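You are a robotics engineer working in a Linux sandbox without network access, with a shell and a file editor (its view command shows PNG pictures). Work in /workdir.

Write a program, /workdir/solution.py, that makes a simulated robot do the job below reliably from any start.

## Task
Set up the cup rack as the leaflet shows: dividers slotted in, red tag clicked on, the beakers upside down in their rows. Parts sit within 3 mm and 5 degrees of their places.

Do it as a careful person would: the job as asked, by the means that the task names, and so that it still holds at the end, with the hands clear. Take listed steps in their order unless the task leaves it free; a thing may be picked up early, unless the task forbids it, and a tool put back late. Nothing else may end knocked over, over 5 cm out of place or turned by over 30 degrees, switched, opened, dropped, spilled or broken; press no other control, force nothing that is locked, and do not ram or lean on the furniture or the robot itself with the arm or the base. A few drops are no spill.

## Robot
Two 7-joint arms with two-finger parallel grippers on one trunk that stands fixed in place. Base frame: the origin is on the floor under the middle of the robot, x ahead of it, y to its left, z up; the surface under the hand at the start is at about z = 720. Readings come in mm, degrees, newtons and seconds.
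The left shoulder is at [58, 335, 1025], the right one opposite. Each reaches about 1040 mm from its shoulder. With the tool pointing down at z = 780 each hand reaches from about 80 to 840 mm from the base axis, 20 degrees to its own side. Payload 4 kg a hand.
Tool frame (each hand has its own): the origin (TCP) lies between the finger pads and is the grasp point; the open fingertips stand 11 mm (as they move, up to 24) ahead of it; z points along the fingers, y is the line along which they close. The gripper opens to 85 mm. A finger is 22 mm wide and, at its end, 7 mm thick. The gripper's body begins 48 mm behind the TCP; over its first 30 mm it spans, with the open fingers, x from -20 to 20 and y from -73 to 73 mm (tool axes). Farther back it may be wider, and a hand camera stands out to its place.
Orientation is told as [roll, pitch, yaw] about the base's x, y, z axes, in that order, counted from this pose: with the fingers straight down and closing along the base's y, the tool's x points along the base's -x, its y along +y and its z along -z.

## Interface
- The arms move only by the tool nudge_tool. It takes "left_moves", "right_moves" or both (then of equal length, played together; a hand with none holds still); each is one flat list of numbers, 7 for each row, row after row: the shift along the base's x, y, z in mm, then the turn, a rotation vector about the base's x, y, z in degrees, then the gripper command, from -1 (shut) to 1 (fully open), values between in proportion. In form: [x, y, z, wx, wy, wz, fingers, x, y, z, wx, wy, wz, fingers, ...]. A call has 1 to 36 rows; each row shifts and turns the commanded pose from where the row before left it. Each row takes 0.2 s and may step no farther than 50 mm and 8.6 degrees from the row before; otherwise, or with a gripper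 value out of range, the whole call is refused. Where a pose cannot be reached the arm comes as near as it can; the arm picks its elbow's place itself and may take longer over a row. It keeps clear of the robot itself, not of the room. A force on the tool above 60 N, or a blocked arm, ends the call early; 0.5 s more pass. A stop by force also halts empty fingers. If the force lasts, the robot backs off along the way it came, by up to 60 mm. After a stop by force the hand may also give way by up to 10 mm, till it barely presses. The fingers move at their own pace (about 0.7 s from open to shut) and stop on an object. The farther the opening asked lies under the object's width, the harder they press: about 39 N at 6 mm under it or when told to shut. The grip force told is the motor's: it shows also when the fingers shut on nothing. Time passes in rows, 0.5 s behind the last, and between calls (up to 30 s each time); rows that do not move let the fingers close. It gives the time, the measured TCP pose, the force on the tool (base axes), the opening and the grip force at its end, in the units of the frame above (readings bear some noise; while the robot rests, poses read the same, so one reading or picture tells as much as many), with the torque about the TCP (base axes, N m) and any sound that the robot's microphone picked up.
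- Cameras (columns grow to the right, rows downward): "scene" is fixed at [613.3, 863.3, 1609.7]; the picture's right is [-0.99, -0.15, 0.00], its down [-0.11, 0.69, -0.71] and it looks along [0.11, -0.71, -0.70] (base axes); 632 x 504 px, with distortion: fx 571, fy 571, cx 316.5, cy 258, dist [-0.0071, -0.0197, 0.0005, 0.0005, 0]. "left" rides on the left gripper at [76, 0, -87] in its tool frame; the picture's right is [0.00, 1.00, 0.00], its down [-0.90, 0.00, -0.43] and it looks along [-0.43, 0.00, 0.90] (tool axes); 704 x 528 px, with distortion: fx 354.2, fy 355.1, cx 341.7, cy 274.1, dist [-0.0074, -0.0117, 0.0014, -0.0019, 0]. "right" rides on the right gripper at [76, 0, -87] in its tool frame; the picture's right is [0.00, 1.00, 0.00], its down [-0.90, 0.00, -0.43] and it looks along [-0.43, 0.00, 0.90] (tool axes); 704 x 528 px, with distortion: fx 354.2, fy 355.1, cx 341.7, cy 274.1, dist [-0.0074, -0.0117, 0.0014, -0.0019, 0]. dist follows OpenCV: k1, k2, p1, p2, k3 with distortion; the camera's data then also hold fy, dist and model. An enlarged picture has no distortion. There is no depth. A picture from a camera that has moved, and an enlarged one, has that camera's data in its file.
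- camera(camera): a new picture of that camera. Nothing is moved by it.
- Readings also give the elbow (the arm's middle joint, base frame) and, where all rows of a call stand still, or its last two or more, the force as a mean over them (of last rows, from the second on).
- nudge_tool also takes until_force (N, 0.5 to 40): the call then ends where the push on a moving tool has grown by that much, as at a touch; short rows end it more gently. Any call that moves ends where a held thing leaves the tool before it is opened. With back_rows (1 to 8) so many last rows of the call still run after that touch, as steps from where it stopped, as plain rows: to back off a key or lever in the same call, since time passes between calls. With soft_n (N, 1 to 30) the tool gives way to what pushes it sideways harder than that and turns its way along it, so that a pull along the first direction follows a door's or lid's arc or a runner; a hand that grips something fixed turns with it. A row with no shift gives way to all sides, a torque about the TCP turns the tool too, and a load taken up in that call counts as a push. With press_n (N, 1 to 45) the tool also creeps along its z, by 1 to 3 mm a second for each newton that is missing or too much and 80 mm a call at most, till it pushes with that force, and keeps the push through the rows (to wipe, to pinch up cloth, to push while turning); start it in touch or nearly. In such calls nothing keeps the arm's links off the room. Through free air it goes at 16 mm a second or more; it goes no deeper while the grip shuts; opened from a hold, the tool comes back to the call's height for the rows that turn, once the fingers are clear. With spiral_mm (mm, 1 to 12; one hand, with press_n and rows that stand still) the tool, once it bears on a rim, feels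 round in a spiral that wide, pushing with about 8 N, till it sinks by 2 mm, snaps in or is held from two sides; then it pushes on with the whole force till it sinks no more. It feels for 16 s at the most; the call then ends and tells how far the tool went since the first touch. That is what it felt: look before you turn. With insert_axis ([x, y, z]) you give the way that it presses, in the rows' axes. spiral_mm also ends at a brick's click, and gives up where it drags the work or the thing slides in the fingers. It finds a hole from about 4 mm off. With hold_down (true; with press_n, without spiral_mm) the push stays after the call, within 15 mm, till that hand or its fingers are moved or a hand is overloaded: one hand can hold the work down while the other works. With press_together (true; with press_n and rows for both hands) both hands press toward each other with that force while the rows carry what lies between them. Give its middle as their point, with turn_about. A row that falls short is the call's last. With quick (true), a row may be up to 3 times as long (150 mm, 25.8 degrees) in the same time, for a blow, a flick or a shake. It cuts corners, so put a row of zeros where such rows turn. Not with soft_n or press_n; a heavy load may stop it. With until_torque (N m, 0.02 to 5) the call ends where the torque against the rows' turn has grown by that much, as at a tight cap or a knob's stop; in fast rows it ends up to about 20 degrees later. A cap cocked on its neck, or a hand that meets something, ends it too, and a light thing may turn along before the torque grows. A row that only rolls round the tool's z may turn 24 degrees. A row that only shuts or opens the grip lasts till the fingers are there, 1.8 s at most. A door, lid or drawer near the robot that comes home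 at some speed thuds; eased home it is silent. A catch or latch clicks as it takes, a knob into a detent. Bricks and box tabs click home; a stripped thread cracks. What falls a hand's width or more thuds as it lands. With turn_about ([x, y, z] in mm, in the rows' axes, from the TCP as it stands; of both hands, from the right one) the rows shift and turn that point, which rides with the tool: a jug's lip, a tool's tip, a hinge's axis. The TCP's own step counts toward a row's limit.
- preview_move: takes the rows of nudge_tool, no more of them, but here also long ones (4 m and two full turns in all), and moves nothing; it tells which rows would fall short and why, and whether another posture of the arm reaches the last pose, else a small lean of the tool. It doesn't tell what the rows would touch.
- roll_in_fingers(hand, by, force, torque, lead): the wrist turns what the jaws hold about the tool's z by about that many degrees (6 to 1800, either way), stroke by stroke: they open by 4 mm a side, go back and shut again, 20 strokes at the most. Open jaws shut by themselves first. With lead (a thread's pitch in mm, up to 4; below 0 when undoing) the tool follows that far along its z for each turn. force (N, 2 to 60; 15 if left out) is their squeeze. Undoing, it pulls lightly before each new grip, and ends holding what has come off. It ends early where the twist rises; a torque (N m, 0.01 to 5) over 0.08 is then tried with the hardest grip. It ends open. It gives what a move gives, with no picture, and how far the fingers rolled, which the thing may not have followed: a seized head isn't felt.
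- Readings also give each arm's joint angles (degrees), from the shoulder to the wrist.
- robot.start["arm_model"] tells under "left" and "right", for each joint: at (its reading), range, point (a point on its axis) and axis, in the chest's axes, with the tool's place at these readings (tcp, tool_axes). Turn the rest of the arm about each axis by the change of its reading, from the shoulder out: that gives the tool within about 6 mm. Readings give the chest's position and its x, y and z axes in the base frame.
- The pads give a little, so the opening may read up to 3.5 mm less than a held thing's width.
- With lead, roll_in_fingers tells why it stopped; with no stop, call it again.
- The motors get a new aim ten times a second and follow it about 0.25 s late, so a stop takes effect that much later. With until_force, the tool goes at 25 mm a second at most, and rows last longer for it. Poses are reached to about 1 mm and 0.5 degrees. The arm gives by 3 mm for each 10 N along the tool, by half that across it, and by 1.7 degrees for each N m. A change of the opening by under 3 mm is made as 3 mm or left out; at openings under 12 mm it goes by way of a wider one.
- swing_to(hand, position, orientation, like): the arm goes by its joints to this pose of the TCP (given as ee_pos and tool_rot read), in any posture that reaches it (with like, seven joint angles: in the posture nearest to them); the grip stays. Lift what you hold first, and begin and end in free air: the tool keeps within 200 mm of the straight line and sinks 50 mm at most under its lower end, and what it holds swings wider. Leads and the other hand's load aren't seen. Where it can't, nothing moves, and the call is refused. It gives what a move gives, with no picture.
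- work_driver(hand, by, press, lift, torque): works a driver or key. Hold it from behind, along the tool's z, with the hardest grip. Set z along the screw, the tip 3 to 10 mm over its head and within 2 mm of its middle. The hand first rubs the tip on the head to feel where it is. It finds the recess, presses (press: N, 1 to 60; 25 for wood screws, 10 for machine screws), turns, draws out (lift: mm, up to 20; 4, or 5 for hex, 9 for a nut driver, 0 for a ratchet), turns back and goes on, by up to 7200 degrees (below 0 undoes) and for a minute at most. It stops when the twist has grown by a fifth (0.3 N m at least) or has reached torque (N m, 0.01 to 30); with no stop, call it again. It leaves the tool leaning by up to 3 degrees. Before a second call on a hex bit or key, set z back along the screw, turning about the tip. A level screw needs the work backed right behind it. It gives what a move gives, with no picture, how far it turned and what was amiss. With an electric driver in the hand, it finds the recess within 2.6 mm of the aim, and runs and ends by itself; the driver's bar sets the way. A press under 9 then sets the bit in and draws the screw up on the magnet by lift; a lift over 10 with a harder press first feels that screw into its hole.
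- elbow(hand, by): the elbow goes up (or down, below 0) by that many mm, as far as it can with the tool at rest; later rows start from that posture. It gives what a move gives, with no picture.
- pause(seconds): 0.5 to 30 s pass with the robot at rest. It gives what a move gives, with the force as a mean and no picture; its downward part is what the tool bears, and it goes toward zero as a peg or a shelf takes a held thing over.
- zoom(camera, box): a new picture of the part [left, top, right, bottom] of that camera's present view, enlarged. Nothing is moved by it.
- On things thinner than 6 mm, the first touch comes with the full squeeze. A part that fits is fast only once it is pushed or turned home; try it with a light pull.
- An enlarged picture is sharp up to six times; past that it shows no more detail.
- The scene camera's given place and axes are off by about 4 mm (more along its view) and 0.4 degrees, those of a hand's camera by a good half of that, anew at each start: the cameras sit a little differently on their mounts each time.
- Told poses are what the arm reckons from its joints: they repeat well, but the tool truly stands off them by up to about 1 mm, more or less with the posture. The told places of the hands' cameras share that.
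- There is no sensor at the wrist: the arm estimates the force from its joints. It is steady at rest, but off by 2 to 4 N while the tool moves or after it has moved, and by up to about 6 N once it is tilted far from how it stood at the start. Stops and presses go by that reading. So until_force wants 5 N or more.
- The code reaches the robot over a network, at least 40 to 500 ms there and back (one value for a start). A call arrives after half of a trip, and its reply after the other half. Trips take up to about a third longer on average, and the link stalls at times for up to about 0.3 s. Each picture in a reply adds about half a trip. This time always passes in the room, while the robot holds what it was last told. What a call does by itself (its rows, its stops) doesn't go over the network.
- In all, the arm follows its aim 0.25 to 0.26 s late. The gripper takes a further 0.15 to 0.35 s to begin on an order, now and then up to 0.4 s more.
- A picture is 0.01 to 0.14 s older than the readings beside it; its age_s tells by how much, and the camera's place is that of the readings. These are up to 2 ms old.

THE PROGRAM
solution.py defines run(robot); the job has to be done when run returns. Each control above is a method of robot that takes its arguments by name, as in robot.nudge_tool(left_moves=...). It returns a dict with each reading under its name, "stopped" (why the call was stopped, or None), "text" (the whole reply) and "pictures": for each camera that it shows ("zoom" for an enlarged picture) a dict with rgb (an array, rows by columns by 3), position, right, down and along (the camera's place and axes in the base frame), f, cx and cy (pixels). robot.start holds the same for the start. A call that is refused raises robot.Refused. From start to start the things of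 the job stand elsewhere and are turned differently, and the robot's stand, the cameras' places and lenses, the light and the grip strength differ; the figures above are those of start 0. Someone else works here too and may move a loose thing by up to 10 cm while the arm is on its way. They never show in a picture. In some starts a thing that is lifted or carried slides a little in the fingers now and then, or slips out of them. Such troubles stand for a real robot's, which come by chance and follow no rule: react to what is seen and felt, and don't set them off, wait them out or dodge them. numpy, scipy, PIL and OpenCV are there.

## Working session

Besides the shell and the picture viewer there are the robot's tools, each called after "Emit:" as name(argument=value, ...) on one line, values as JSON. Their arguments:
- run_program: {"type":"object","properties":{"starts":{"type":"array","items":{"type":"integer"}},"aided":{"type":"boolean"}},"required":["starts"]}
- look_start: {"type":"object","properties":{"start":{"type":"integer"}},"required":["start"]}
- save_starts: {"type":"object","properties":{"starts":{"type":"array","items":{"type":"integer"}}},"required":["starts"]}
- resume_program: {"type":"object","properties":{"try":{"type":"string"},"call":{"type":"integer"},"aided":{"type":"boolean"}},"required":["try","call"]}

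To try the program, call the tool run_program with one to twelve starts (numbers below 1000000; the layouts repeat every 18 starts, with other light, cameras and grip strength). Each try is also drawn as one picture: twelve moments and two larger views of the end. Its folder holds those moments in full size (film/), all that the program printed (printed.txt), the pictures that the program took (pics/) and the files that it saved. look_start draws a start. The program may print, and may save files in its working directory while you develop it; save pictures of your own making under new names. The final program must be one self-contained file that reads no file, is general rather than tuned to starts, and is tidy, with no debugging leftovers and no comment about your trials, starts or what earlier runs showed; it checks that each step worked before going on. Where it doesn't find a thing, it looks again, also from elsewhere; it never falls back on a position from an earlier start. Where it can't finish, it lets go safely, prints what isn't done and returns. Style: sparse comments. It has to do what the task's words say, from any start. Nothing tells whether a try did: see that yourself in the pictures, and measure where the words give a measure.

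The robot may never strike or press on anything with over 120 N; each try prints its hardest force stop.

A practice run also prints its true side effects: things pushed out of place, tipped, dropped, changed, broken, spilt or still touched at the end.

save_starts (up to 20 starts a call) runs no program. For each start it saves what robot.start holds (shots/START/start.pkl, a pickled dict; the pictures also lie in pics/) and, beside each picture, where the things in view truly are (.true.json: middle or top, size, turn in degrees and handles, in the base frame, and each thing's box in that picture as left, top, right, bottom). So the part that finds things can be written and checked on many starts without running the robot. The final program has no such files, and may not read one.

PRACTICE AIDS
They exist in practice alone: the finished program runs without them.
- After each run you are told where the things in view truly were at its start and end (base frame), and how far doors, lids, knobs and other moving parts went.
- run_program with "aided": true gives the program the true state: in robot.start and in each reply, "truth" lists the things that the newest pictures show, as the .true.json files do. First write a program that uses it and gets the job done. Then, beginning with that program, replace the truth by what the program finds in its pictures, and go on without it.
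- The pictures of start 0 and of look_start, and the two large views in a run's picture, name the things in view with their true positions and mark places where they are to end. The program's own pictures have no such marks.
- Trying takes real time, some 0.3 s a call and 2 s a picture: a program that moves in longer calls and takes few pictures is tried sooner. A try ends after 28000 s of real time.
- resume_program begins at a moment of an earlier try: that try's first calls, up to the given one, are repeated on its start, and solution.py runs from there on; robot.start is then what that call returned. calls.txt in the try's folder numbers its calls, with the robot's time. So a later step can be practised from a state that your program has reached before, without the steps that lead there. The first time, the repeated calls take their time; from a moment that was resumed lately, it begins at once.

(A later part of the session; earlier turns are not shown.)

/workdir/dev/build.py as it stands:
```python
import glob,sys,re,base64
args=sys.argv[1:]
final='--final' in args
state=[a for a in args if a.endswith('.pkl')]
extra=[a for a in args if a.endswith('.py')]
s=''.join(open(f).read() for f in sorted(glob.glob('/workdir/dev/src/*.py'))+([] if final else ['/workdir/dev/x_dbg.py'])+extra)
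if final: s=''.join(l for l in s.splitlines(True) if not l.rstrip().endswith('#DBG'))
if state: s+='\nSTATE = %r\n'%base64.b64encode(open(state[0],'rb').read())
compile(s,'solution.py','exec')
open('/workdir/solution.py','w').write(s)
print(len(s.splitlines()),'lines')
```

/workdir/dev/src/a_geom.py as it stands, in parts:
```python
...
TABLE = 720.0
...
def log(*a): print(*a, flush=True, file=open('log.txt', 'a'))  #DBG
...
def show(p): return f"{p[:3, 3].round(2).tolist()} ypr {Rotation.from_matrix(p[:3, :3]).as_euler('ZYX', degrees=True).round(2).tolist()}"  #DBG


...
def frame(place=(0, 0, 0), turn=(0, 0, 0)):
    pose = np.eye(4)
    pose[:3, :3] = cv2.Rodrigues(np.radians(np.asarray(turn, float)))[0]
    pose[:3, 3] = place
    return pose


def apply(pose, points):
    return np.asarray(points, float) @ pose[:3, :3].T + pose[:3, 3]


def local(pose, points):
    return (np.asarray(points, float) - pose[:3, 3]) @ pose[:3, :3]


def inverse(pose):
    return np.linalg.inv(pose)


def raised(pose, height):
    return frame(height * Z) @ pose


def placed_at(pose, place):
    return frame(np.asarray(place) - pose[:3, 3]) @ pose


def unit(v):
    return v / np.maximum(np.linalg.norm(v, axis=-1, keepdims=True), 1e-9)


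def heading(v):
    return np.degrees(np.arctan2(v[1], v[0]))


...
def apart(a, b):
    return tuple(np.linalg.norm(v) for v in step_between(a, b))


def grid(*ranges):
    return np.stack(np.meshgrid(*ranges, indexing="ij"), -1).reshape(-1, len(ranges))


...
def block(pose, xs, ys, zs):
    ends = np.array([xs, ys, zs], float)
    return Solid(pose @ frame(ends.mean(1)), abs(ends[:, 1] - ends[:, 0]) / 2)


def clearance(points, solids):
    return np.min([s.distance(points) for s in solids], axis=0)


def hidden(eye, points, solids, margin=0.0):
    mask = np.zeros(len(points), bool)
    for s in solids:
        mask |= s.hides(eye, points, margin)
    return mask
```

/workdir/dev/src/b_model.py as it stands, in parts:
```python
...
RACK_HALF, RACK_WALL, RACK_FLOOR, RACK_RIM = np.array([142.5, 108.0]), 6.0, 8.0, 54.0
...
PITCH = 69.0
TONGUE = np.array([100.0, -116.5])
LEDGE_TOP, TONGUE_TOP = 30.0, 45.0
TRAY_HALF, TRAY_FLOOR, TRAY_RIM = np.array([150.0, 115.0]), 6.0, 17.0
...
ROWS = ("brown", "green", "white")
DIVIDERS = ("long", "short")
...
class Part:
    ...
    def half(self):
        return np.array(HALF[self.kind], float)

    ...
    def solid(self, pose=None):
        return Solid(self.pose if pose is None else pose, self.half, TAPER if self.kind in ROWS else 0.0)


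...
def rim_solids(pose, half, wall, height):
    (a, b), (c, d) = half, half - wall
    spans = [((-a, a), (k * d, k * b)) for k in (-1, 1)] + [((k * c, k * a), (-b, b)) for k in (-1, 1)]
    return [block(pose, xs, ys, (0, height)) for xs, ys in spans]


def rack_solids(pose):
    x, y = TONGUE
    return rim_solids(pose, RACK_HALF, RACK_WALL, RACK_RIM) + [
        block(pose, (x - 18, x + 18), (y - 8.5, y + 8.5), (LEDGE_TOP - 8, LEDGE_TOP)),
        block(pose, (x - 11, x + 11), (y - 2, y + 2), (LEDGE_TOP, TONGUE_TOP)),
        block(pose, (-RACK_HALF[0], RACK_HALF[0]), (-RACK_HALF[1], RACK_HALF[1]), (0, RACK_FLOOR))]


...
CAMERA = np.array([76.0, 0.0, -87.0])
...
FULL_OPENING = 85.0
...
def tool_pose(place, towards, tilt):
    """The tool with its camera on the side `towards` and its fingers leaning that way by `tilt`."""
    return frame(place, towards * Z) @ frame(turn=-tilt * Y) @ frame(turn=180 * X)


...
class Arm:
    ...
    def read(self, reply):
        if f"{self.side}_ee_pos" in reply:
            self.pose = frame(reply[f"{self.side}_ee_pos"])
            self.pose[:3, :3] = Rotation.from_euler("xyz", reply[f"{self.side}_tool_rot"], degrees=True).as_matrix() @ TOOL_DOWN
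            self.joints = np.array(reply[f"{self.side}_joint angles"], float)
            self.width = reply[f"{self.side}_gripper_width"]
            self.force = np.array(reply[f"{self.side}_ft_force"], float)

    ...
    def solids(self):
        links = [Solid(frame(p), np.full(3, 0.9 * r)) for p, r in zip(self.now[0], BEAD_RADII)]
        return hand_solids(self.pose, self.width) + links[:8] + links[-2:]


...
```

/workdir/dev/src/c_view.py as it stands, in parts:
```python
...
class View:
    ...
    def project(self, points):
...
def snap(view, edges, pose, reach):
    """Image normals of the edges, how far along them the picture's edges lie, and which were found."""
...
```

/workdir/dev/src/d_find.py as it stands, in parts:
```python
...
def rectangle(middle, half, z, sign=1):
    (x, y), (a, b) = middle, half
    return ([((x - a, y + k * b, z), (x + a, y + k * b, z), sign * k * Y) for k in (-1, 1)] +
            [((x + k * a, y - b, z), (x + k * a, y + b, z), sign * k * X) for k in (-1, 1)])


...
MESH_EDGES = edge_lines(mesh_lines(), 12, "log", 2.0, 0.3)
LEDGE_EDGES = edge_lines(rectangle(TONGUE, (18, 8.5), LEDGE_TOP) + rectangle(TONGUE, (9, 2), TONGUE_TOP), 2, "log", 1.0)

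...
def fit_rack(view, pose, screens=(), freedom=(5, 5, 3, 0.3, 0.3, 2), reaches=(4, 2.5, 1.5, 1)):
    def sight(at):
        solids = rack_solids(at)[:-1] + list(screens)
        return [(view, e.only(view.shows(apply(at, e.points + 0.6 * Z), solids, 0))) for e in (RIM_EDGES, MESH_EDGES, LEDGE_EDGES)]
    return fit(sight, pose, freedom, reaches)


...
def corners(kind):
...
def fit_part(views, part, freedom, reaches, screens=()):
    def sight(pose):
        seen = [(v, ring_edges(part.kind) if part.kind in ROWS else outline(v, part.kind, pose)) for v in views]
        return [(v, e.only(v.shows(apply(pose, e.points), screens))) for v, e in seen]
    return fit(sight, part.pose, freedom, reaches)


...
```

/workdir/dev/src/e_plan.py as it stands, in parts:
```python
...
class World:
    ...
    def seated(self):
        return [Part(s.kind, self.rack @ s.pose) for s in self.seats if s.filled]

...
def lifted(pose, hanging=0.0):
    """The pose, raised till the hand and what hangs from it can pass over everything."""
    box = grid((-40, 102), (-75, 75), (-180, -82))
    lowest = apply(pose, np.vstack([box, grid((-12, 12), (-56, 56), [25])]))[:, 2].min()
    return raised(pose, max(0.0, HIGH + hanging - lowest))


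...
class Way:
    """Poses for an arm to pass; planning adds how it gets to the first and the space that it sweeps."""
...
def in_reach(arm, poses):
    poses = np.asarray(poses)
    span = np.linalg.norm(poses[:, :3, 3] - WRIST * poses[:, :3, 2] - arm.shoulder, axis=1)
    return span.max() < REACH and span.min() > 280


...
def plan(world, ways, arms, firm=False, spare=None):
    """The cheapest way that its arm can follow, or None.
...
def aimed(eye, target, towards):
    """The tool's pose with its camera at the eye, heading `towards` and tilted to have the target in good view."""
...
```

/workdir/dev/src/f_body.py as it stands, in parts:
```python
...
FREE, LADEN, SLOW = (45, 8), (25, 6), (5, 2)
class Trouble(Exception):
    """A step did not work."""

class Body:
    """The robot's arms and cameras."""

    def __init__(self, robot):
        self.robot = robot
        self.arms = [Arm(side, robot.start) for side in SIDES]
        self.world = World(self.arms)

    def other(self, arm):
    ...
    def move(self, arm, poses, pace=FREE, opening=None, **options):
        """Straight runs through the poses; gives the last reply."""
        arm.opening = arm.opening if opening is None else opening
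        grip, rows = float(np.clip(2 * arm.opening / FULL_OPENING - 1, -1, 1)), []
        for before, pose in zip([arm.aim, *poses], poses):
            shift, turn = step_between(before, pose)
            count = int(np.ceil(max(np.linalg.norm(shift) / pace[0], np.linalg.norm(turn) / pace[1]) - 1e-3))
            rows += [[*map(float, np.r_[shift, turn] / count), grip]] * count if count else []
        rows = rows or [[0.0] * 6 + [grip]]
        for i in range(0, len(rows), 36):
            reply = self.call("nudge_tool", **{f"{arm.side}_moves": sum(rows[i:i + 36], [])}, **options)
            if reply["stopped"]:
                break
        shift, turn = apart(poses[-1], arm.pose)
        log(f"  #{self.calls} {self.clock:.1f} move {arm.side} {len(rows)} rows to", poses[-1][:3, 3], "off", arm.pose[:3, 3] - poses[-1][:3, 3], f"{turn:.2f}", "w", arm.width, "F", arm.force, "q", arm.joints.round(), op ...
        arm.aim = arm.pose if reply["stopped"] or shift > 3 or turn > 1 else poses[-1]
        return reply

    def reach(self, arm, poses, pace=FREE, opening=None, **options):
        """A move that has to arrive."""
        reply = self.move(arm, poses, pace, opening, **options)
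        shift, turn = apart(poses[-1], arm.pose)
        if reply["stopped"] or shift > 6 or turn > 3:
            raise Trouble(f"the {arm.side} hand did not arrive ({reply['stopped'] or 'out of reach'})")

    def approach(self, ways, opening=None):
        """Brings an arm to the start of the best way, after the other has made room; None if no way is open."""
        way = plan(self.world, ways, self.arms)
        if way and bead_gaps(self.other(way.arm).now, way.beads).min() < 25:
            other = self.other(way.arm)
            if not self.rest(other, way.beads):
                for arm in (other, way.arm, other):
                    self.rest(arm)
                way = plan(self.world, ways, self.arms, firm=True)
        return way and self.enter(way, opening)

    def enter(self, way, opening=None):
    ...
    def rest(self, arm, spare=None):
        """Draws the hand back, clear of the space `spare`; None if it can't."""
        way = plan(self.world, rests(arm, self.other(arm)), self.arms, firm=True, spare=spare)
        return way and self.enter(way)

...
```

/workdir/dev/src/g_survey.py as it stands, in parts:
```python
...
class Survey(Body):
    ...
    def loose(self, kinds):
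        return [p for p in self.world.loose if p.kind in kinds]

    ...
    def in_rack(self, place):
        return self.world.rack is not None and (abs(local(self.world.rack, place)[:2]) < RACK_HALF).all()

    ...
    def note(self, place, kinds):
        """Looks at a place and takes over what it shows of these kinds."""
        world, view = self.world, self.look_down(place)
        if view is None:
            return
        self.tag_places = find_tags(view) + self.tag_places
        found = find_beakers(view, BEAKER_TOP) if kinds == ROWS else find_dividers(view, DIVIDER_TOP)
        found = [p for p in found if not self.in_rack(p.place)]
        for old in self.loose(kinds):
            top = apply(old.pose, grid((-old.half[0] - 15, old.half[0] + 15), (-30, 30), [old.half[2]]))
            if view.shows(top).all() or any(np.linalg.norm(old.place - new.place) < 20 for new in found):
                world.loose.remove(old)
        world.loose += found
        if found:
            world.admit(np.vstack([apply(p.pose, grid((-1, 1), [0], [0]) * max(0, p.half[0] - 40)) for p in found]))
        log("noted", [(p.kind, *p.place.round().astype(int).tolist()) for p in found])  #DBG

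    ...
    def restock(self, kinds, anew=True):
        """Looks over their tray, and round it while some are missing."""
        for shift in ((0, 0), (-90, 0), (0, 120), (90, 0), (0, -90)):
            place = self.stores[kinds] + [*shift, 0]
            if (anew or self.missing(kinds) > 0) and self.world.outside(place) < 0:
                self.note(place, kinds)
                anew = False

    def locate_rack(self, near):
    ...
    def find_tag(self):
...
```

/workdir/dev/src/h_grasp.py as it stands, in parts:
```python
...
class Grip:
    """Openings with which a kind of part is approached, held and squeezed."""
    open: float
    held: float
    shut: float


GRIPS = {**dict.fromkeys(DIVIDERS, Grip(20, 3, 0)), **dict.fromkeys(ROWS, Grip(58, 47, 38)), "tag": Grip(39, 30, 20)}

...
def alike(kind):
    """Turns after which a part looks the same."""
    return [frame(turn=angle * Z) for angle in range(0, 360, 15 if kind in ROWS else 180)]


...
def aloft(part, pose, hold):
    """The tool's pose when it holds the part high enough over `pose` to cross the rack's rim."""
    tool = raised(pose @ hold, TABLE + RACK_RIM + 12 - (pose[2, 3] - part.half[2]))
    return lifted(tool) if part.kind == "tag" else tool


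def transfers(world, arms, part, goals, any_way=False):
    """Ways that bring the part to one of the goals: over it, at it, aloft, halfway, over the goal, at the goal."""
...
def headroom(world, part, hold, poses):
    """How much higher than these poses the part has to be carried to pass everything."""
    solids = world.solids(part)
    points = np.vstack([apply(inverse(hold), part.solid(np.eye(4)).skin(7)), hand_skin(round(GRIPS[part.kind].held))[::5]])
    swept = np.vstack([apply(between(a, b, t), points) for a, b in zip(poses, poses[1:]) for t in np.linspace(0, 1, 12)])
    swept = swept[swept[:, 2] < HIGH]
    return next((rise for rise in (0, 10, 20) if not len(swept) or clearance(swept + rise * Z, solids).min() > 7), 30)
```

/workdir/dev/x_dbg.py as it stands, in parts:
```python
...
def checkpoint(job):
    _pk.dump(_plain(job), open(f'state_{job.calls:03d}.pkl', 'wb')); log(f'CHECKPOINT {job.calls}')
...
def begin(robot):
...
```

View /workdir/dev/a.png

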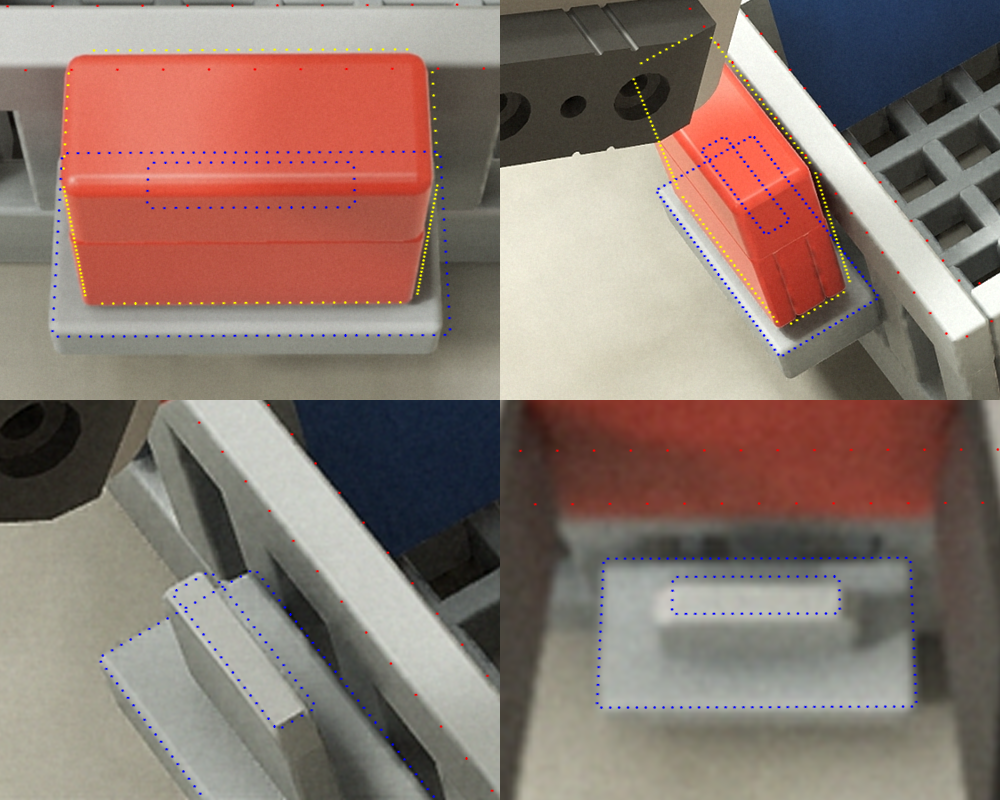

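```bash
cd /workdir; python3 - <<'EOF'
import re
def sub(f,a,b,n=1):
    s=open('dev/src/'+f).read(); assert s.count(a)>=1,(f,a); open('dev/src/'+f,'w').write(s.replace(a,b) if n==0 else s.replace(a,b,n))
sub('b_model.py','TONGUE = np.array([100.0, -116.5])\nLEDGE_TOP, TONGUE_TOP = 30.0, 45.0','TONGUE = np.array([100.0, -117.0])\nLEDGE, LEDGE_TOP, TONGUE_TOP = np.array([100.0, -116.5]), 34.0, 49.0')
sub('b_model.py','''    x, y = TONGUE
    return rim_solids(pose, RACK_HALF, RACK_WALL, RACK_RIM) + [
        block(pose, (x - 18, x + 18), (y - 8.5, y + 8.5), (LEDGE_TOP - 8, LEDGE_TOP)),
        block(pose, (x - 11, x + 11), (y - 2, y + 2), (LEDGE_TOP, TONGUE_TOP)),
''','''    return rim_solids(pose, RACK_HALF, RACK_WALL, RACK_RIM) + [
        block(pose, *(LEDGE[:, None] + [[-18, 18], [-8.5, 8.5]]), (LEDGE_TOP - 4, LEDGE_TOP)),
        block(pose, *(TONGUE[:, None] + [[-11, 11], [-2, 2]]), (LEDGE_TOP, TONGUE_TOP)),
''')
sub('d_find.py','rectangle(TONGUE, (18, 8.5), LEDGE_TOP) + rectangle(TONGUE, (9, 2), TONGUE_TOP)','rectangle(LEDGE, (18, 8.5), LEDGE_TOP) + rectangle(TONGUE, (9.5, 2), TONGUE_TOP)')
sub('f_body.py','''        arm.aim = arm.pose if reply["stopped"] or shift > 3 or turn > 1 else poses[-1]
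''','''        astray = (shift > 3 or turn > 1) and np.linalg.norm(arm.force) < 7
        arm.aim = arm.pose if reply["stopped"] or astray else poses[-1]
''')
sub('f_body.py','''    def approach(self''','''    def settle(self, arm, pose):
        """Takes out what the hand is off to the side of the pose."""
        for _ in range(3):
            miss = (pose[:3, 3] - arm.pose[:3, 3]) * [1, 1, 0]
            if 0.5 < np.linalg.norm(miss) < 3:
                self.reach(arm, [frame(miss) @ arm.aim], SLOW)

    def approach(self''')
sub('g_survey.py','''        world.loose += found
''','''        for part in found:
            part.pose[2, 3] = self.stores.get(kinds, place)[2] * 0 + TABLE + TRAY_FLOOR + part.half[2]
        world.loose += found
''') if 0 else None
EOF
cat > dev/src/i_job.py <<'EOF'


# ---------------------------------------------------------------- the job

# Expected errors along and about a part's own axes: as it stands, as it is held, as it sits in the rack.
STANDING = {**dict.fromkeys(DIVIDERS, (4, 3, 0.3, 0, 0, 1)), **dict.fromkeys(ROWS, (4, 4, 2, 0, 0, 0)), "tag": (3, 0.1, 3, 0, 3, 0)}
HELD = {**dict.fromkeys(DIVIDERS, (6, 0.7, 6, 0.2, 5, 0.3)), **dict.fromkeys(ROWS, (4, 4, 2, 0, 0, 0)), "tag": (1, 3, 3, 8, 0.5, 0.5)}
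SEATED = {**dict.fromkeys(DIVIDERS, (2, 2, 4, 0.5, 2, 0.5)), **dict.fromkeys(ROWS, (4, 4, 0.5, 0, 0, 0)), "tag": (2, 2, 3, 2, 2, 2)}
DOWN = [0.0, 0.0, -1.0]


@dataclass(eq=False)
class Load:
    """A part in the fingers: the tool's pose in its frame, and where it came from."""
    arm: Arm
    part: Part
    hold: np.ndarray
    origin: np.ndarray
    width: float

    @property
    def held(self):
        return self.arm.width > self.width - (1.2 if self.part.kind in DIVIDERS else 4)


class Job(Survey):
    def __init__(self, robot):
        super().__init__(robot)
        self.load = None

    def refit_rack(self, view, screens=()):
        world = self.world
        pose, share = fit_rack(view, world.rack, [p.solid() for p in world.loose + world.seated()] + list(screens))
        log("  rack", show(pose), f"share {share:.2f}")  #DBG
        return pose if share > 0.5 else None

    def take(self, ways):
        """Picks a part up and brings it over its goal; gives that goal."""
        way = ways and self.approach(ways, GRIPS[ways[0].about[0].kind].open)
        if not way:
            raise Trouble("no arm can get at it")
        world, arm, (part, goal, hold) = self.world, way.arm, way.about
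        grip, screens = GRIPS[part.kind], [p.solid() for p in world.loose if p is not part]
        pose, share = fit_part([self.view(arm)], part, STANDING[part.kind], (6, 4, 2), screens)
        log("take", part.kind, arm.side, f"cost {way.cost:.1f}", show(part.pose), "->", show(pose), f"share {share:.2f}")  #DBG
        if share < 0.55:
            raise Trouble("it is no longer where it was")
        part.pose, grasp = pose, pose @ hold
        self.reach(arm, [raised(grasp, 30)])
        self.reach(arm, [grasp], SLOW, until_force=8)
        self.move(arm, [grasp], opening=grip.shut)
        if not grip.least < arm.width < grip.held + 2.5:
            raise Trouble("the fingers did not close on it")
        rise = headroom(world, part, hold, way.poses[2:5])
        up, halfway, over = (raised(p, rise) for p in way.poses[2:5])
        world.loose.remove(part)
        if part.kind in DIVIDERS:
            world.clips.append(block(part.pose, (-80, 80), (-8, 8), (-21, -7)))
        self.load, arm.hanging = Load(arm, part, inverse(pose) @ arm.pose, pose, arm.width), 2 * part.half[2]
        self.reach(arm, [raised(grasp, 15)], SLOW)
        self.reach(arm, [placed_at(up, [*grasp[:2, 3], up[2, 3]]), halfway, over], LADEN)
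        return goal

    def side_view(self, arm, points, across):
        """An enlarged view of the points by the other hand, roughly along `across`."""
        other, target = self.other(arm), points.mean(0)
        screens = arm.solids() + self.world.solids()

        def drawback(eye):
            sight = unit(target - eye)
            return 10 * hidden(eye, points, screens, 2).mean() + 6 * (1 - abs(sight @ across)) + np.linalg.norm(target - eye) / 200

        ways = []
        for azimuth, slant, distance in itertools.product(range(0, 360, 15), (45, 58, 70), (260, 350, 450, 600)):
            eye = target - distance * tool_pose(target, azimuth, slant)[:3, 2]
            poses = [aimed(eye, target, azimuth + turn) for turn in (-22, 0, 22)]
            poses = [p for p in poses if in_reach(other, [p]) and lifted(p)[2, 3] == p[2, 3]]
            ways += [Way(other, [p], cost) for cost in ([drawback(eye)] if poses else []) for p in poses]
        way = plan(self.world, ways, self.arms, firm=True, spare=np.vstack([arm.now, arm.now - 60 * Z]))
        pixel = other.lens.project(local(other.pose, target))
        aiming = (abs(pixel / other.lens.size - [0.5, 0.35]) < 0.3).all()
        log("  side view", way and (way.poses[0][:3, 3], round(way.cost, 1)), "now", aiming, round(drawback(apply(other.pose, CAMERA)), 1))  #DBG
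        if way and not (aiming and drawback(apply(other.pose, CAMERA)) < way.cost):
            self.enter(way, FULL_OPENING)

    def rack_views(self, arm, part):
        """Views of a part near the rack, which is measured anew: the hand's own, and for flat parts the other's."""
        world, views = self.world, [self.view(arm)]
        rack = self.refit_rack(views[0], [part.solid()])
        if rack is None:
            raise Trouble("the rack is no longer where it was")
        world.rack = rack
        if part.kind not in ROWS:
            points = apply(part.pose, corners(part.kind))
            view = self.view(self.other(arm), np.vstack([points + 25 * Z, points - 50 * Z]))
            seen = self.refit_rack(view, [part.solid()])
            if seen is not None:
                view.shift(rack @ inverse(seen))
                views.append(view)
        return views

    def sight_held(self):
        """Measures how the part sits in the fingers."""
        load, arm, part = self.load, self.load.arm, self.load.part
        part.pose = arm.pose @ inverse(load.hold)
        if part.kind not in ROWS:
            self.side_view(arm, apply(part.pose, corners(part.kind)), arm.pose[:3, 1])
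        pose, share = fit_part(self.rack_views(arm, part), part, HELD[part.kind], (8, 5, 3, 1.5))
        log("  held", show(inverse(part.pose) @ pose), f"share {share:.2f}")  #DBG
        if share < 0.45 or not load.held:
            raise Trouble("it is not in the fingers as it should be")
        part.pose, load.hold = pose, inverse(pose) @ arm.pose

    def lower(self, target, by, force):
        """Lowers the held part towards a height over its target; gives the height at which it ends."""
        arm = self.load.arm
        self.move(arm, [raised(arm.aim, target[2, 3] + by - arm.aim[2, 3])], SLOW, until_force=force)
        if not self.load.held:
            raise Trouble("it left the fingers")
        return arm.pose[2, 3] - target[2, 3]

    def feel_in(self, target):
        """Feels for the slot under the part; gives the height at which it ends."""
        arm = self.load.arm
        self.move(arm, [arm.aim], press_n=12, spiral_mm=3, insert_axis=DOWN)
        return arm.pose[2, 3] - target[2, 3]

    def press_home(self):
        """Pushes the tag harder and harder, giving way to the side, till it is heard to snap."""
        arm = self.load.arm
        start, idle = arm.aim, arm.force
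        for _ in range(10):
            push = arm.force - idle
            reply = self.move(arm, [frame((*0.15 * push[:2], -3)) @ arm.aim], (1.5, 2))
            snapped = any(word in heard(reply) for word in ("snap", "click"))
            if snapped or reply["stopped"] or arm.force[2] - idle[2] > 50:
                break
        self.move(arm, [placed_at(start, arm.pose[:3, 3])], SLOW)
        return snapped

    def insert(self, goal):
        """Lowers the held part into its seat; tells whether it went home."""
        arm, kind = self.load.arm, self.load.part.kind
        target = goal @ self.load.hold
        over = raised(target, 25 if kind == "tag" else 52)
        self.reach(arm, [raised(target, arm.aim[2, 3] - target[2, 3]), over], LADEN)
        if kind in ROWS:
            if self.lower(target, 6, 8) > 9:
                return False
            self.settle(arm, target)
            return self.lower(target, -3, 7) < 6
        self.settle(arm, over)
        height = self.lower(target, -2, 8)
        for _ in range(2):
            height = self.feel_in(target) if height > 8 else height
        log("  height", height)  #DBG
        return height <= 8 and (self.press_home() if kind == "tag" else self.lower(target, -8, 18) < 4)

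    def release(self, arm, kind):
        self.move(arm, [arm.aim], opening=GRIPS[kind].open)
        self.load, arm.hanging = None, 0.0
        self.reach(arm, [raised(arm.aim, 25)], (10, 2))
        self.reach(arm, [lifted(raised(arm.aim, 15))])

    def set_down(self, goal):
        """Lets the held part go on the table or a tray."""
        arm, kind = self.load.arm, self.load.part.kind
        target = goal @ self.load.hold
        self.reach(arm, [raised(target, arm.aim[2, 3] - target[2, 3]), raised(target, 25)], LADEN, until_force=10)
        self.lower(target, -2, 7)
        self.release(arm, kind)

    def ways_to(self, seat, parts):
        goals = [(0.0, self.world.rack @ seat.pose @ turn) for turn in alike(seat.kind)]
        return [way for part in parts for way in transfers(self.world, self.arms, part, goals)]

    def effort(self, seat, tag):
        way = plan(self.world, self.ways_to(seat, [tag]), self.arms)
        return way.cost if way else np.inf

    def ready_tag(self, seat):
        """Finds the tag, and lays it otherwise if it can't well be brought onto the tongue as it lies."""
        world = self.world
        for _ in range(3):
            tag = self.find_tag()
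            effort = self.effort(seat, tag)
            log("effort", effort)  #DBG
            if effort < 10:
                return
            world.loose.remove(tag)
            spots = [tag.place] + list(apply(world.rack, grid((-90, -20, 25), [-150], [6])))
            spots = [p for p in spots if clearance(p + 10 * Z, world.solids()[1:]) > 12 or p is spots[0]]
            poses = [frame(spot, (heading(world.rack[:3, 0]) + turn) * Z) @ frame(turn=90 * X) for spot in spots for turn in range(0, 360, 30)]
            efforts = [self.effort(seat, Part("tag", pose)) for pose in poses]
            world.loose.append(tag)
            log("efforts", np.reshape(efforts, (-1, 12)))  #DBG
            goals = [(efforts[k], poses[k] @ turn) for k in np.argsort(efforts)[:10] if efforts[k] < effort - 2
                     for turn in [frame(turn=180 * Z) if tag.pose[2, 1] * poses[k][2, 1] < 0 else np.eye(4)]]
            if not goals:
                return
            goal = self.take(transfers(world, self.arms, tag, goals, any_way=True))
            self.tag_places = [goal[:3, 3]]
            self.set_down(goal)

    def fill(self, seat):
        world = self.world
        if seat.kind == "tag":
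            self.ready_tag(seat)
        parts = self.loose([seat.kind])
        strays = [p for p in parts if self.in_rack(p.place)]
        inside = inverse(world.rack) @ self.take(self.ways_to(seat, strays or parts))
        arm, part = self.load.arm, self.load.part
        for _ in range(3):
            over = arm.aim
            self.sight_held()
            if self.insert(world.rack @ inside):
                break
            self.reach(arm, [raised(arm.aim, over[2, 3] - arm.aim[2, 3])], (10, 2))
        else:
            raise Trouble("it does not go in")
        self.release(arm, seat.kind)
        part.pose = world.rack @ inside
        views = self.rack_views(arm, part)
        part.pose = world.rack @ inside
        pose, share = fit_part(views, part, SEATED[seat.kind], (6, 4, 2), [] if seat.kind in ROWS else world.solids())
        shift, turn = apart(part.pose, pose)
        log("seated", seat.name, show(inverse(world.rack @ seat.pose) @ pose), f"share {share:.2f}")  #DBG
        if share < 0.5:
            raise Trouble("it is not to be seen in its place")
        if seat.kind in ROWS and shift > 1.9:
            part.pose = pose
            world.loose.append(part)
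            return
        seat.filled = True

    def clear_hands(self):
        """Puts back what is still held, and lifts the open hands."""
        load = self.load
        if load and load.held:
            self.approach([Way(load.arm, [aloft(load.part, load.origin, load.hold)])])
            self.set_down(load.origin)
        elif load:
            self.release(load.arm, load.part.kind)
        for arm in self.arms:
            if lifted(arm.aim)[2, 3] > arm.aim[2, 3] + 1:
                self.move(arm, [arm.aim], opening=min(max(arm.opening, arm.width + 10), FULL_OPENING))
                self.reach(arm, [lifted(raised(arm.aim, 20))], LADEN)

    def recover(self, seat):
        self.clear_hands()
        self.locate_rack(self.world.rack[:3, 3])
        if seat.kind != "tag":
            self.restock(ROWS if seat.kind in ROWS else DIVIDERS)

    def complete(self, seat):
        troubled = False
        for _ in range(6):
            try:
                if troubled:
                    self.recover(seat)
                self.fill(seat)
                troubled = False
            except Trouble as trouble:
                print(f"{seat.name}: {trouble}")
                log(f"TROUBLE {seat.name}: {trouble}")  #DBG
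                troubled = True
            if seat.filled:
                return
        raise Trouble(f"the {seat.name} could not be put in")
EOF
python3 - <<'EOF'
def sub(f,a,b,n=1):
    f='/workdir/dev/src/'+f
    s=open(f).read(); assert s.count(a)>=1,(f,a); open(f,'w').write(s.replace(a,b,n))
sub('h_grasp.py','''    """Openings with which a kind of part is approached, held and squeezed."""
    open: float
    held: float
    shut: float
''','''    """Openings with which a kind of part is approached, held and squeezed, and the least that shows it is there."""
    open: float
    held: float
    shut: float
    least: float
''')
sub('h_grasp.py','Grip(20, 3, 0)','Grip(20, 3, 0, 1)')
sub('h_grasp.py','Grip(58, 47, 38)','Grip(58, 47, 38, 41)')
sub('h_grasp.py','Grip(39, 30, 20)','Grip(39, 30, 20, 25)')
sub('f_body.py','''class Body:''','''def heard(reply):
    return " ".join(line for line in reply["text"].splitlines() if line.startswith("heard"))


class Body:''')
EOF
grep "move left" runs/012_start5/log.txt | sed -n 4,14p | cut -c1-120
cat > dev/x_all.py <<'EOF'

def run(robot):
    import traceback, sys
    try:
        job = begin(robot)
        for seat in job.world.seats:
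            if not seat.filled:
                checkpoint(job)
                job.complete(seat)
        for arm in job.arms:
            job.rest(arm)
    except Exception:
        traceback.print_exc(file=sys.stdout)
EOF
cat > dev/rep.py <<'EOF'
import sys,glob,re
for d in sorted(sum([glob.glob(f'/workdir/runs/{a}*') for a in sys.argv[1:]],[])):
    L=open(d+'/log.txt').read().splitlines()
    print('==',d.split('/')[-1], [l for l in L if l.startswith('  #')][-1][:14])
    offs=[]
    for i,l in enumerate(L):
        if l.startswith('seated'):
            v=eval(re.search(r'\[.*?\]',l).group(0)); sh=float(l[-4:])
            n=l.split(' [')[0][7:]
            offs.append(f"{n.split()[0][0]}{n.split()[1][0] if 'beaker' not in n else ''}{(v[0]**2+v[1]**2)**.5:.1f}"+(f"/z{v[2]:.1f}" if 'beaker' not in n else '')+(f"({sh})" if sh<0.8 else ''))
        if l.startswith(('TROUBLE','effort ')) or 'left the tool' in l or ('heard' in l and 'snap' not in l) or (l.startswith('  #') and 'stopped' in l and 'as much as was asked' not in l):
            print('   ',re.sub(r'q \[.*?\]','',l)[:230])
        if l.startswith('  held'):
            v=eval(re.search(r'\[.*?\]',l).group(0)); r=eval(re.findall(r'\[.*?\]',l)[1])
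            if max(map(abs,v))>3.5 or max(map(abs,r))>3 or float(l[-4:])<0.75: print('   ',l)
    print('   ',' '.join(offs))
    p=open(d+'/printed.txt').read()
    if 'Traceback' in p: print('   ',p.strip().splitlines()[-3:])
EOF
python3 dev/build.py dev/x_all.py
```

```text
  #11 19.2 move left 1 rows to [700.  333.7 804.1] off [ 1.3 -1.1  1.3] 0.07 w 20.4 F [-0.7 -1.2  2.3] q [ -1.  45.  -1.
  #12 21.1 move left 6 rows to [700.  333.7 774.1] off [ 1.  -1.3  0. ] 0.12 w 20.4 F [-0.1 -0.7  0.2] q [ -1.  48.  -1.
  #13 22.4 move left 1 rows to [700.  333.7 774.1] off [ 1.1 -0.8 -0.1] 0.12 w 2.8 F [-0.6  0.9  0.4] q [ -1.  48.  -1. 
  #14 23.7 move left 3 rows to [700.  333.7 789.1] off [ 0.8 -1.6  0.3] 0.13 w 2.8 F [1.2 0.  1.5] q [ -1.  46.  -1. 103
  #15 28.5 move left 18 rows to [758.9  -1.2 834. ] off [ 1.  -2.2  0.8] 0.18 w 2.8 F [2.2 0.3 2.6] q [  5.  80. -54.  2
  #19 34.3 move left 2 rows to [760.1  -0.7 827.6] off [ 1.3 -1.1  0.4] 0.22 w 2.8 F [1.4 0.4 2.1] q [  5.  81. -54.  22
  #20 37.2 move left 11 rows to [760.1  -0.7 774.1] off [ 1.3 -1.1  1.6] 0.29 w 2.8 F [0.6 3.9 3.8] q [  5.  84. -53.  2
  #21 38.9 move left 1 rows to [760.1  -0.7 774.1] off [ 1.2 -1.1  1.6] 0.29 w 20.0 F [2.2 0.8 1. ] q [  5.  84. -53.  2
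  #22 40.2 move left 3 rows to [760.1  -0.7 799.1] off [ 1.  -1.8 -0.4] 0.29 w 20.0 F [ 3.1 -1.   0.2] q [  5.  83. -53.
  #23 41.4 move left 2 rows to [760.1  -0.7 847.5] off [ 1.4 -2.3 -0.4] 0.31 w 20.0 F [ 2.7 -0.5  1.7] q [  6.  80. -53.
  #26 49.1 move left 12 rows to [709.  372.  847.3] off [ 1.2 -1.7  0.8] 0.47 w 20.0 F [2.5 0.9 0.3] q [-13.  48. -16.  
1613 lines
```

```bash
cd /workdir; cat > dev/ed.py <<'EOF'
def sub(f,a,b,n=1):
    f='/workdir/dev/src/'+f
    s=open(f).read(); assert s.count(a)>=1,(f,a); open(f,'w').write(s.replace(a,b,n))
EOF
python3 - <<'EOF'
exec(open('dev/ed.py').read())
sub('i_job.py','''            goals = [(efforts[k], poses[k] @ turn) for k in np.argsort(efforts)[:10] if efforts[k] < effort - 2
                     for turn in [frame(turn=180 * Z) if tag.pose[2, 1] * poses[k][2, 1] < 0 else np.eye(4)]]
''','''            goals = [(efforts[k], poses[k]) for k in np.argsort(efforts)[:10] if efforts[k] < effort - 2]
''')
EOF
python3 dev/build.py dev/x_all.py
```

```text
1612 lines
```

Emit:
run_program(starts=[5,0,1,3], aided=true)

```text
start 5: the program ran to its end; ended at 146 s after 61 calls; force stops 0; side effects: none; picture: runs/016_start5/film.png
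truly, at the start (base frame, mm): 
truly, at the end (base frame, mm): 
back long divider: the left hand did not arrive (out of reach)
back long divider: the left hand did not arrive (out of reach)
back long divider: the left hand did not arrive (out of reach)
back long divider: the left hand did not arrive (out of reach)
back long divider: the left hand did not arrive (out of reach)
back long divider: the left hand did not arrive (stopped in row 20 (left hand): the held thing left the tool; the commanded pose is now the measured one)
Traceback (most recent call last):
  File "solution.py", line 1608, in run
    job.complete(seat)
    ~~~~~~~~~~~~^^^^^^
  File "solution.py", line 1561, in complete
    raise Trouble(f"the {seat.name} could not be put in")
<run_path>.Trouble: the back long divider could not be put in

start 0: the program ran to its end; ended at 439 s after 194 calls; force stops 0; side effects: rack long1 is still touched; picture: runs/016_start0/film.png
truly, at the start (base frame, mm): 
truly, at the end (base frame, mm): 
back long divider: the left hand did not arrive (out of reach)
back long divider: the left hand did not arrive (out of reach)
back long divider: the left hand did not arrive (out of reach)
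back long divider: the left hand did not arrive (out of reach)
back long divider: the left hand did not arrive (out of reach)
back long divider: the left hand did not arrive (out of reach)
Traceback (most recent call last):
  File "solution.py", line 1608, in run
    job.complete(seat)
    ~~~~~~~~~~~~^^^^^^
  File "solution.py", line 1561, in complete
    raise Trouble(f"the {seat.name} could not be put in")
<run_path>.Trouble: the back long divider could not be put in

start 1: the program ran to its end; ended at 446 s after 186 calls; force stops 0; side effects: rack long1 is still touched; picture: runs/016_start1/film.png
truly, at the start (base frame, mm): 
truly, at the end (base frame, mm): 
back long divider: the left hand did not arrive (out of reach)
back long divider: the left hand did not arrive (out of reach)
back long divider: the left hand did not arrive (out of reach)
back long divider: the left hand did not arrive (out of reach)
back long divider: the left hand did not arrive (out of reach)
back long divider: the left hand did not arrive (out of reach)
Traceback (most recent call last):
  File "solution.py", line 1608, in run
    job.complete(seat)
    ~~~~~~~~~~~~^^^^^^
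  File "solution.py", line 1561, in complete
    raise Trouble(f"the {seat.name} could not be put in")
<run_path>.Trouble: the back long divider could not be put in

start 3: the program ran to its end; ended at 361 s after 157 calls; force stops 0; side effects: rack long1 is still touched; picture: runs/016_start3/film.png
truly, at the start (base frame, mm): 
truly, at the end (base frame, mm): 
back long divider: the left hand did not arrive (out of reach)
back long divider: the left hand did not arrive (out of reach)
back long divider: the left hand did not arrive (out of reach)
back long divider: the left hand did not arrive (out of reach)
back long divider: the left hand did not arrive (out of reach)
back long divider: the left hand did not arrive (out of reach)
Traceback (most recent call last):
  File "solution.py", line 1608, in run
    job.complete(seat)
    ~~~~~~~~~~~~^^^^^^
  File "solution.py", line 1561, in complete
    raise Trouble(f"the {seat.name} could not be put in")
<run_path>.Trouble: the back long divider could not be put in
```

```bash
cd /workdir; python3 dev/rep.py 016
```

```text
== 016_start0   #194 438.6 m
    TROUBLE back long divider: the left hand did not arrive (out of reach)
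    TROUBLE back long divider: the left hand did not arrive (out of reach)
    TROUBLE back long divider: the left hand did not arrive (out of reach)
    TROUBLE back long divider: the left hand did not arrive (out of reach)
    TROUBLE back long divider: the left hand did not arrive (out of reach)
    TROUBLE back long divider: the left hand did not arrive (out of reach)
    
    ['  File "solution.py", line 1561, in complete', '    raise Trouble(f"the {seat.name} could not be put in")', '<run_path>.Trouble: the back long divider could not be put in']
== 016_start1   #186 446.0 m
    TROUBLE back long divider: the left hand did not arrive (out of reach)
    TROUBLE back long divider: the left hand did not arrive (out of reach)
    TROUBLE back long divider: the left hand did not arrive (out of reach)
    TROUBLE back long divider: the left hand did not arrive (out of reach)
    TROUBLE back long divider: the left hand did not arrive (out of reach)
      held [-0.03, -0.39, 6.66] ypr [0.05, -3.78, 0.02] share 0.74
      #184 432.1 move left 1 rows to [751.1  55.6 812.6] off [  2.1  -1.6 -17. ] 3.02 w 2.8 F [-0.3 -0.1  2.7]  {'press_n': 12, 'spiral_mm': 3, 'insert_axis': [0.0, 0.0, -1.0]} stopped in row 1 (left hand): it sank and bears again, or
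    TROUBLE back long divider: the left hand did not arrive (out of reach)
    
    ['  File "solution.py", line 1561, in complete', '    raise Trouble(f"the {seat.name} could not be put in")', '<run_path>.Trouble: the back long divider could not be put in']
== 016_start3   #157 360.6 m
    TROUBLE back long divider: the left hand did not arrive (out of reach)
    TROUBLE back long divider: the left hand did not arrive (out of reach)
    TROUBLE back long divider: the left hand did not arrive (out of reach)
    TROUBLE back long divider: the left hand did not arrive (out of reach)
    TROUBLE back long divider: the left hand did not arrive (out of reach)
    TROUBLE back long divider: the left hand did not arrive (out of reach)
    
    ['  File "solution.py", line 1561, in complete', '    raise Trouble(f"the {seat.name} could not be put in")', '<run_path>.Trouble: the back long divider could not be put in']
== 016_start5   #61 145.8 mo
    TROUBLE back long divider: the left hand did not arrive (out of reach)
    TROUBLE back long divider: the left hand did not arrive (out of reach)
    TROUBLE back long divider: the left hand did not arrive (out of reach)
    TROUBLE back long divider: the left hand did not arrive (out of reach)
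    TROUBLE back long divider: the left hand did not arrive (out of reach)
      #61 145.8 move left 20 rows to [669.5 372.2 803. ] off [ 0.9  0.3 -0. ] 0.39 w 0.0 F [ 0.3  0.9 -0.9]  {'until_force': 10} stopped in row 20 (left hand): the held thing left the tool; the commanded pose is now the measured one 
    TROUBLE back long divider: the left hand did not arrive (stopped in row 20 (left hand): the held thing left the tool; the commanded pose is now the measured one)
    
    ['  File "solution.py", line 1561, in complete', '    raise Trouble(f"the {seat.name} could not be put in")', '<run_path>.Trouble: the back long divider could not be put in']
```

```bash
cd /workdir; sed -n 7,36p runs/016_start0/log.txt | cut -c1-210; echo; tail -12 runs/016_start5/log.txt | cut -c1-250
```

```text
  #7 13.1 move left 4 rows to [ 688.4  317.1 1024.7] off [0.3 0.5 1. ] 0.42 w 85.3 F [-0.1 -0.1 -0.8] q [-11.  37. -24.  63.  16.  68.  -9.]   
noted [('long', 718, 368, 747), ('long', 721, 406, 747), ('short', 747, 286, 747), ('short', 744, 247, 747), ('short', 750, 325, 747)]
  #9 16.1 move left 6 rows to [ 685.7   49.8 1030.7] off [0.5 2.6 0.8] 0.20 w 85.3 F [-0.4 -0.4  0.4] q [ 14.  46. -27.  44.  22.  78.  -9.]   
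rack [726.65, 33.91, 718.82] ypr [-90.2, -0.07, 0.33]
CHECKPOINT 10
  #11 20.6 move left 9 rows to [710.4 406.4 847.7] off [ 0.1 -1.1  1. ] 0.33 w 19.9 F [ 0.1  1.3 -0.8] q [-23.  46. -24.  87.  24.  27.  -5.]   
take long left cost 4.0 [720.75, 405.72, 747.0] ypr [-3.97, 0.0, 0.0] -> [718.6, 406.49, 747.02] ypr [-4.09, 0.0, -0.0] share 1.00
  #13 22.6 move left 1 rows to [708.3 407.2 806.2] off [0.4 0.1 0.7] 0.29 w 19.9 F [-0.4 -0.6  0.4] q [-22.  49. -21.  88.  25.  21.  -6.]   
  #14 24.4 move left 6 rows to [708.3 407.2 776.2] off [-0.4 -0.   0.6] 0.27 w 19.9 F [-0.3 -0.2  0. ] q [-21.  52. -19.  89.  25.  18.  -7.] {'until_force': 8}  
  #15 25.9 move left 1 rows to [708.3 407.2 776.2] off [ 0.2 -0.3  1.2] 0.36 w 3.1 F [-0.7 -0.4 -0.4] q [-21.  52. -19.  89.  25.  18.  -7.]   
  #16 27.1 move left 3 rows to [708.3 407.2 791.2] off [-0.1  0.3  1.3] 0.29 w 2.7 F [-0.1  0.7 -2.3] q [-21.  50. -20.  89.  25.  20.  -6.]   
  #17 31.4 move left 18 rows to [760.9  44.2 836.2] off [0.8 1.5 1.1] 0.28 w 2.7 F [0.4 0.1 0.1] q [  6.  79. -54.  19.  28.  81.  71.]   
  side view (array([595.5,  42.4, 876.8]), np.float64(4.5)) now False 12.4
  #18 35.0 move right 8 rows to [595.5  42.4 876.8] off [ 1.1 -1.  -0.5] 0.29 w 85.3 F [1.4 1.3 3.3] q [ 63.  43.  31. 112.   2. -17. -28.]   
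  rack [726.74, 34.11, 719.17] ypr [-90.19, -0.06, 0.12] share 0.86
  rack [726.17, 32.31, 719.49] ypr [-90.16, 0.06, 0.02] share 0.96
  held [0.5, -0.34, -0.41] ypr [-0.18, -0.31, 0.22] share 0.99
  #21 36.9 move left 2 rows to [760.6  43.6 831.1] off [0.  0.8 0.8] 0.28 w 2.7 F [ 0.2 -1.1 -0.6] q [  7.  79. -53.  17.  28.  82.  71.]   
  #22 37.7 move left 1 rows to [760.5  42.8 831.1] off [0.4 0.4 1.2] 0.33 w 2.7 F [-0.2 -1.1 -0.7] q [  7.  80. -53.  17.  28.  82.  71.]   
  #23 38.5 move left 1 rows to [760.2  43.2 831.1] off [0.2 1.5 0.4] 0.28 w 2.7 F [ 0.3 -0.6 -0.8] q [  7.  79. -53.  17.  28.  82.  71.]   
  #24 39.4 move left 1 rows to [760.3  42.1 831.1] off [0.7 1.2 0.7] 0.33 w 2.7 F [ 0.7 -0.4 -0.8] q [  7.  80. -53.  17.  28.  82.  71.]   
  #25 42.2 move left 11 rows to [760.3  42.1 777.1] off [0.3 1.  2.1] 0.33 w 2.7 F [ 0.9 -0.5  3.8] q [  6.  82. -52.  21.  28.  76.  72.] {'until_force': 8}  
  height 0.12076203982849165
  #26 43.2 move left 2 rows to [760.3  42.1 771.1] off [0.4 1.1 8.1] 0.33 w 2.7 F [-2.   1.  11.9] q [  6.  83. -52.  21.  28.  76.  72.] {'until_force': 18}  
  #27 44.9 move left 1 rows to [760.3  42.1 771.1] off [0.3 1.1 8. ] 0.28 w 19.9 F [0.6 0.  2.8] q [  6.  82. -52.  21.  28.  76.  72.]   
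  #28 46.1 move left 3 rows to [760.6  43.2 804.1] off [ 0.4 -0.2 -6.7] 0.10 w 19.9 F [ 1.7 -0.8  0.2] q [  6.  81. -52.  20.  28.  78.  72.]   
TROUBLE back long divider: the left hand did not arrive (out of reach)
  #29 47.3 move left 1 rows to [761.   43.  797.4] off [-0.1  0.1 -0.7] 0.27 w 30.0 F [ 1.6 -1.5  1.1] q [  6.  81. -52.  20.  28.  78.  71.]   
  #30 48.5 move left 3 rows to [761.   43.  848.2] off [-0.6  0.  -0.4] 0.27 w 30.0 F [ 1.4 -0.5 -0.4] q [  8.  78. -52.  15.  27.  84.  71.]   
  #31 50.5 move left 5 rows to [696.4  76.1 985.9] off [-0.6  0.1 -0.5] 0.25 w 85.3 F [ 0.6 -0.8  1.6] q [  4.  52. -43.  47.  28.  76.  21.]   

  #56 121.4 move left 1 rows to [761.   30.  821.3] off [ 2.7 -2.7 -1.1] 0.62 w 3.2 F [-0.2  2.1  8.7] q [ 11.  82. -48.   9.  24.  85.  73.] {'press_n': 12, 'spiral_mm': 3, 'insert_axis': [0.0, 0.0, -1.0]}  
  height 41.62303464931142
  #57 122.5 move left 2 rows to [761.   30.  836.2] off [ 1.8 -4.2 -6.9] 0.42 w 2.8 F [2.6 1.  1.3] q [ 11.  81. -48.  10.  24.  85.  72.]   
TROUBLE back long divider: the left hand did not arrive (out of reach)
  #58 123.9 move left 5 rows to [762.8  25.8 940.3] off [ -1.8   0.5 -66.6] 0.48 w 2.8 F [ 1.9 -0.1  0.9] q [ 14.  80. -47.   1.  24.  92.  72.]   
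TROUBLE back long divider: the left hand did not arrive (out of reach)
  #59 125.2 move left 3 rows to [761.   26.3 939.9] off [ -1.4   0.7 -44.6] 0.74 w 2.8 F [ 2.7 -0.5 -0.1] q [ 13.  78. -47.   4.  23.  92.  71.]   
TROUBLE back long divider: the left hand did not arrive (out of reach)
  #60 126.4 move left 2 rows to [759.6  27.  940.1] off [ -2.5   0.5 -23.7] 0.46 w 2.8 F [3.5 0.6 1.3] q [ 14.  77. -47.   1.  23.  95.  71.]   
TROUBLE back long divider: the left hand did not arrive (out of reach)
  #61 145.8 move left 20 rows to [669.5 372.2 803. ] off [ 0.9  0.3 -0. ] 0.39 w 0.0 F [ 0.3  0.9 -0.9] q [-15.  45. -14.  98.  27.  16. -18.] {'until_force': 10} stopped in row 20 (left hand): the held thing left the tool; the commanded pose is now 
TROUBLE back long divider: the left hand did not arrive (stopped in row 20 (left hand): the held thing left the tool; the commanded pose is now the measured one)
```

```bash
cd /workdir; cat > /tmp/e.py <<'EOF'
import numpy as np
def run(robot):
    def go(rows, **k):
        r = robot.nudge_tool(left_moves=sum([list(map(float,x))+[0,0,0,1] for x in rows], []), **k)
        print(rows[0], len(rows), k, r['left_ee_pos'], r['left_ft_force'], r['left_joint angles'][3], '|', r['stopped'], '|', [l for l in r['text'].splitlines() if not l.startswith(('left_', 'right_', 'chest', 'clock', 'left joints', 'right joints','stopped'))])
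        return r
    print(robot.start['left_ee_pos'])
    go([(0,-30,0)]*9)
    go([(40,0,0)]*9)
    go([(-40,0,0)]*9)
    r=go([(10,-18,-30)]*10)
    z=r['left_ee_pos'][2]
    go([(0,0,-5)]*10, until_force=8)
    go([(0,0,0)], press_n=12, spiral_mm=3, insert_axis=[0,0,-1])
    go([(0,0,5)]*4)
    go([(0,0,-5)]*10, until_force=8)
    go([(0,0,0)], press_n=12, insert_axis=[0,0,-1])
    go([(0,0,5)]*4)
EOF
cp /tmp/e.py solution.py
```

```text
(no output)
```

Emit:
run_program(starts=[0], aided=true)

```text
start 0: the program ran to its end; ended at 34 s after 10 calls; force stops 0; side effects: none; picture: runs/017_start0/film.png
truly, at the start (base frame, mm): 
truly, at the end (base frame, mm): 
[442.2, 609.4, 1065.4]
(0, -30, 0) 9 {} [442.2, 339.5, 1065.4] [1.9, 1.4, 0.1] 92.1 | None | []
(40, 0, 0) 9 {} [704.6, 338.9, 1065.7] [0.4, 0.0, -0.8] 9.4 | None | ['left hand out of reach, approached as far as the arm can: row 7 (row 7: joint 7 at its end (1 is at the shoulder); short by 18.0 mm and 0.0 degrees)']
(-40, 0, 0) 9 {} [345.0, 339.5, 1065.4] [0.7, -0.3, 0.7] 107.3 | None | []
(10, -18, -30) 10 {} [444.8, 159.3, 765.0] [0.4, 1.1, 0.9] 112.7 | None | []
(0, 0, -5) 10 {'until_force': 8} [445.1, 159.2, 716.1] [0.0, 1.6, 1.0] 113.4 | None | []
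(0, 0, 0) 1 {'press_n': 12, 'spiral_mm': 3, 'insert_axis': [0, 0, -1]} [445.3, 159.4, 636.5] [0.5, 0.4, 3.8] 112.0 | None | []
(0, 0, 5) 4 {} [444.5, 158.7, 655.7] [1.2, -0.3, -0.5] 112.7 | None | []
(0, 0, -5) 10 {'until_force': 8} [444.7, 158.9, 635.7] [1.1, 0.3, -0.2] 112.1 | stopped in row 6 (left hand): the force on the tool changed by as much as was asked; the commanded pose now lies on the row's line, as far along as the tool got | []
(0, 0, 0) 1 {'press_n': 12, 'insert_axis': [0, 0, -1]} [444.6, 159.4, 631.6] [0.2, -0.6, 1.0] 112.0 | None | []
(0, 0, 5) 4 {} [444.5, 158.9, 651.6] [0.9, -0.5, -0.3] 112.6 | None | []
```

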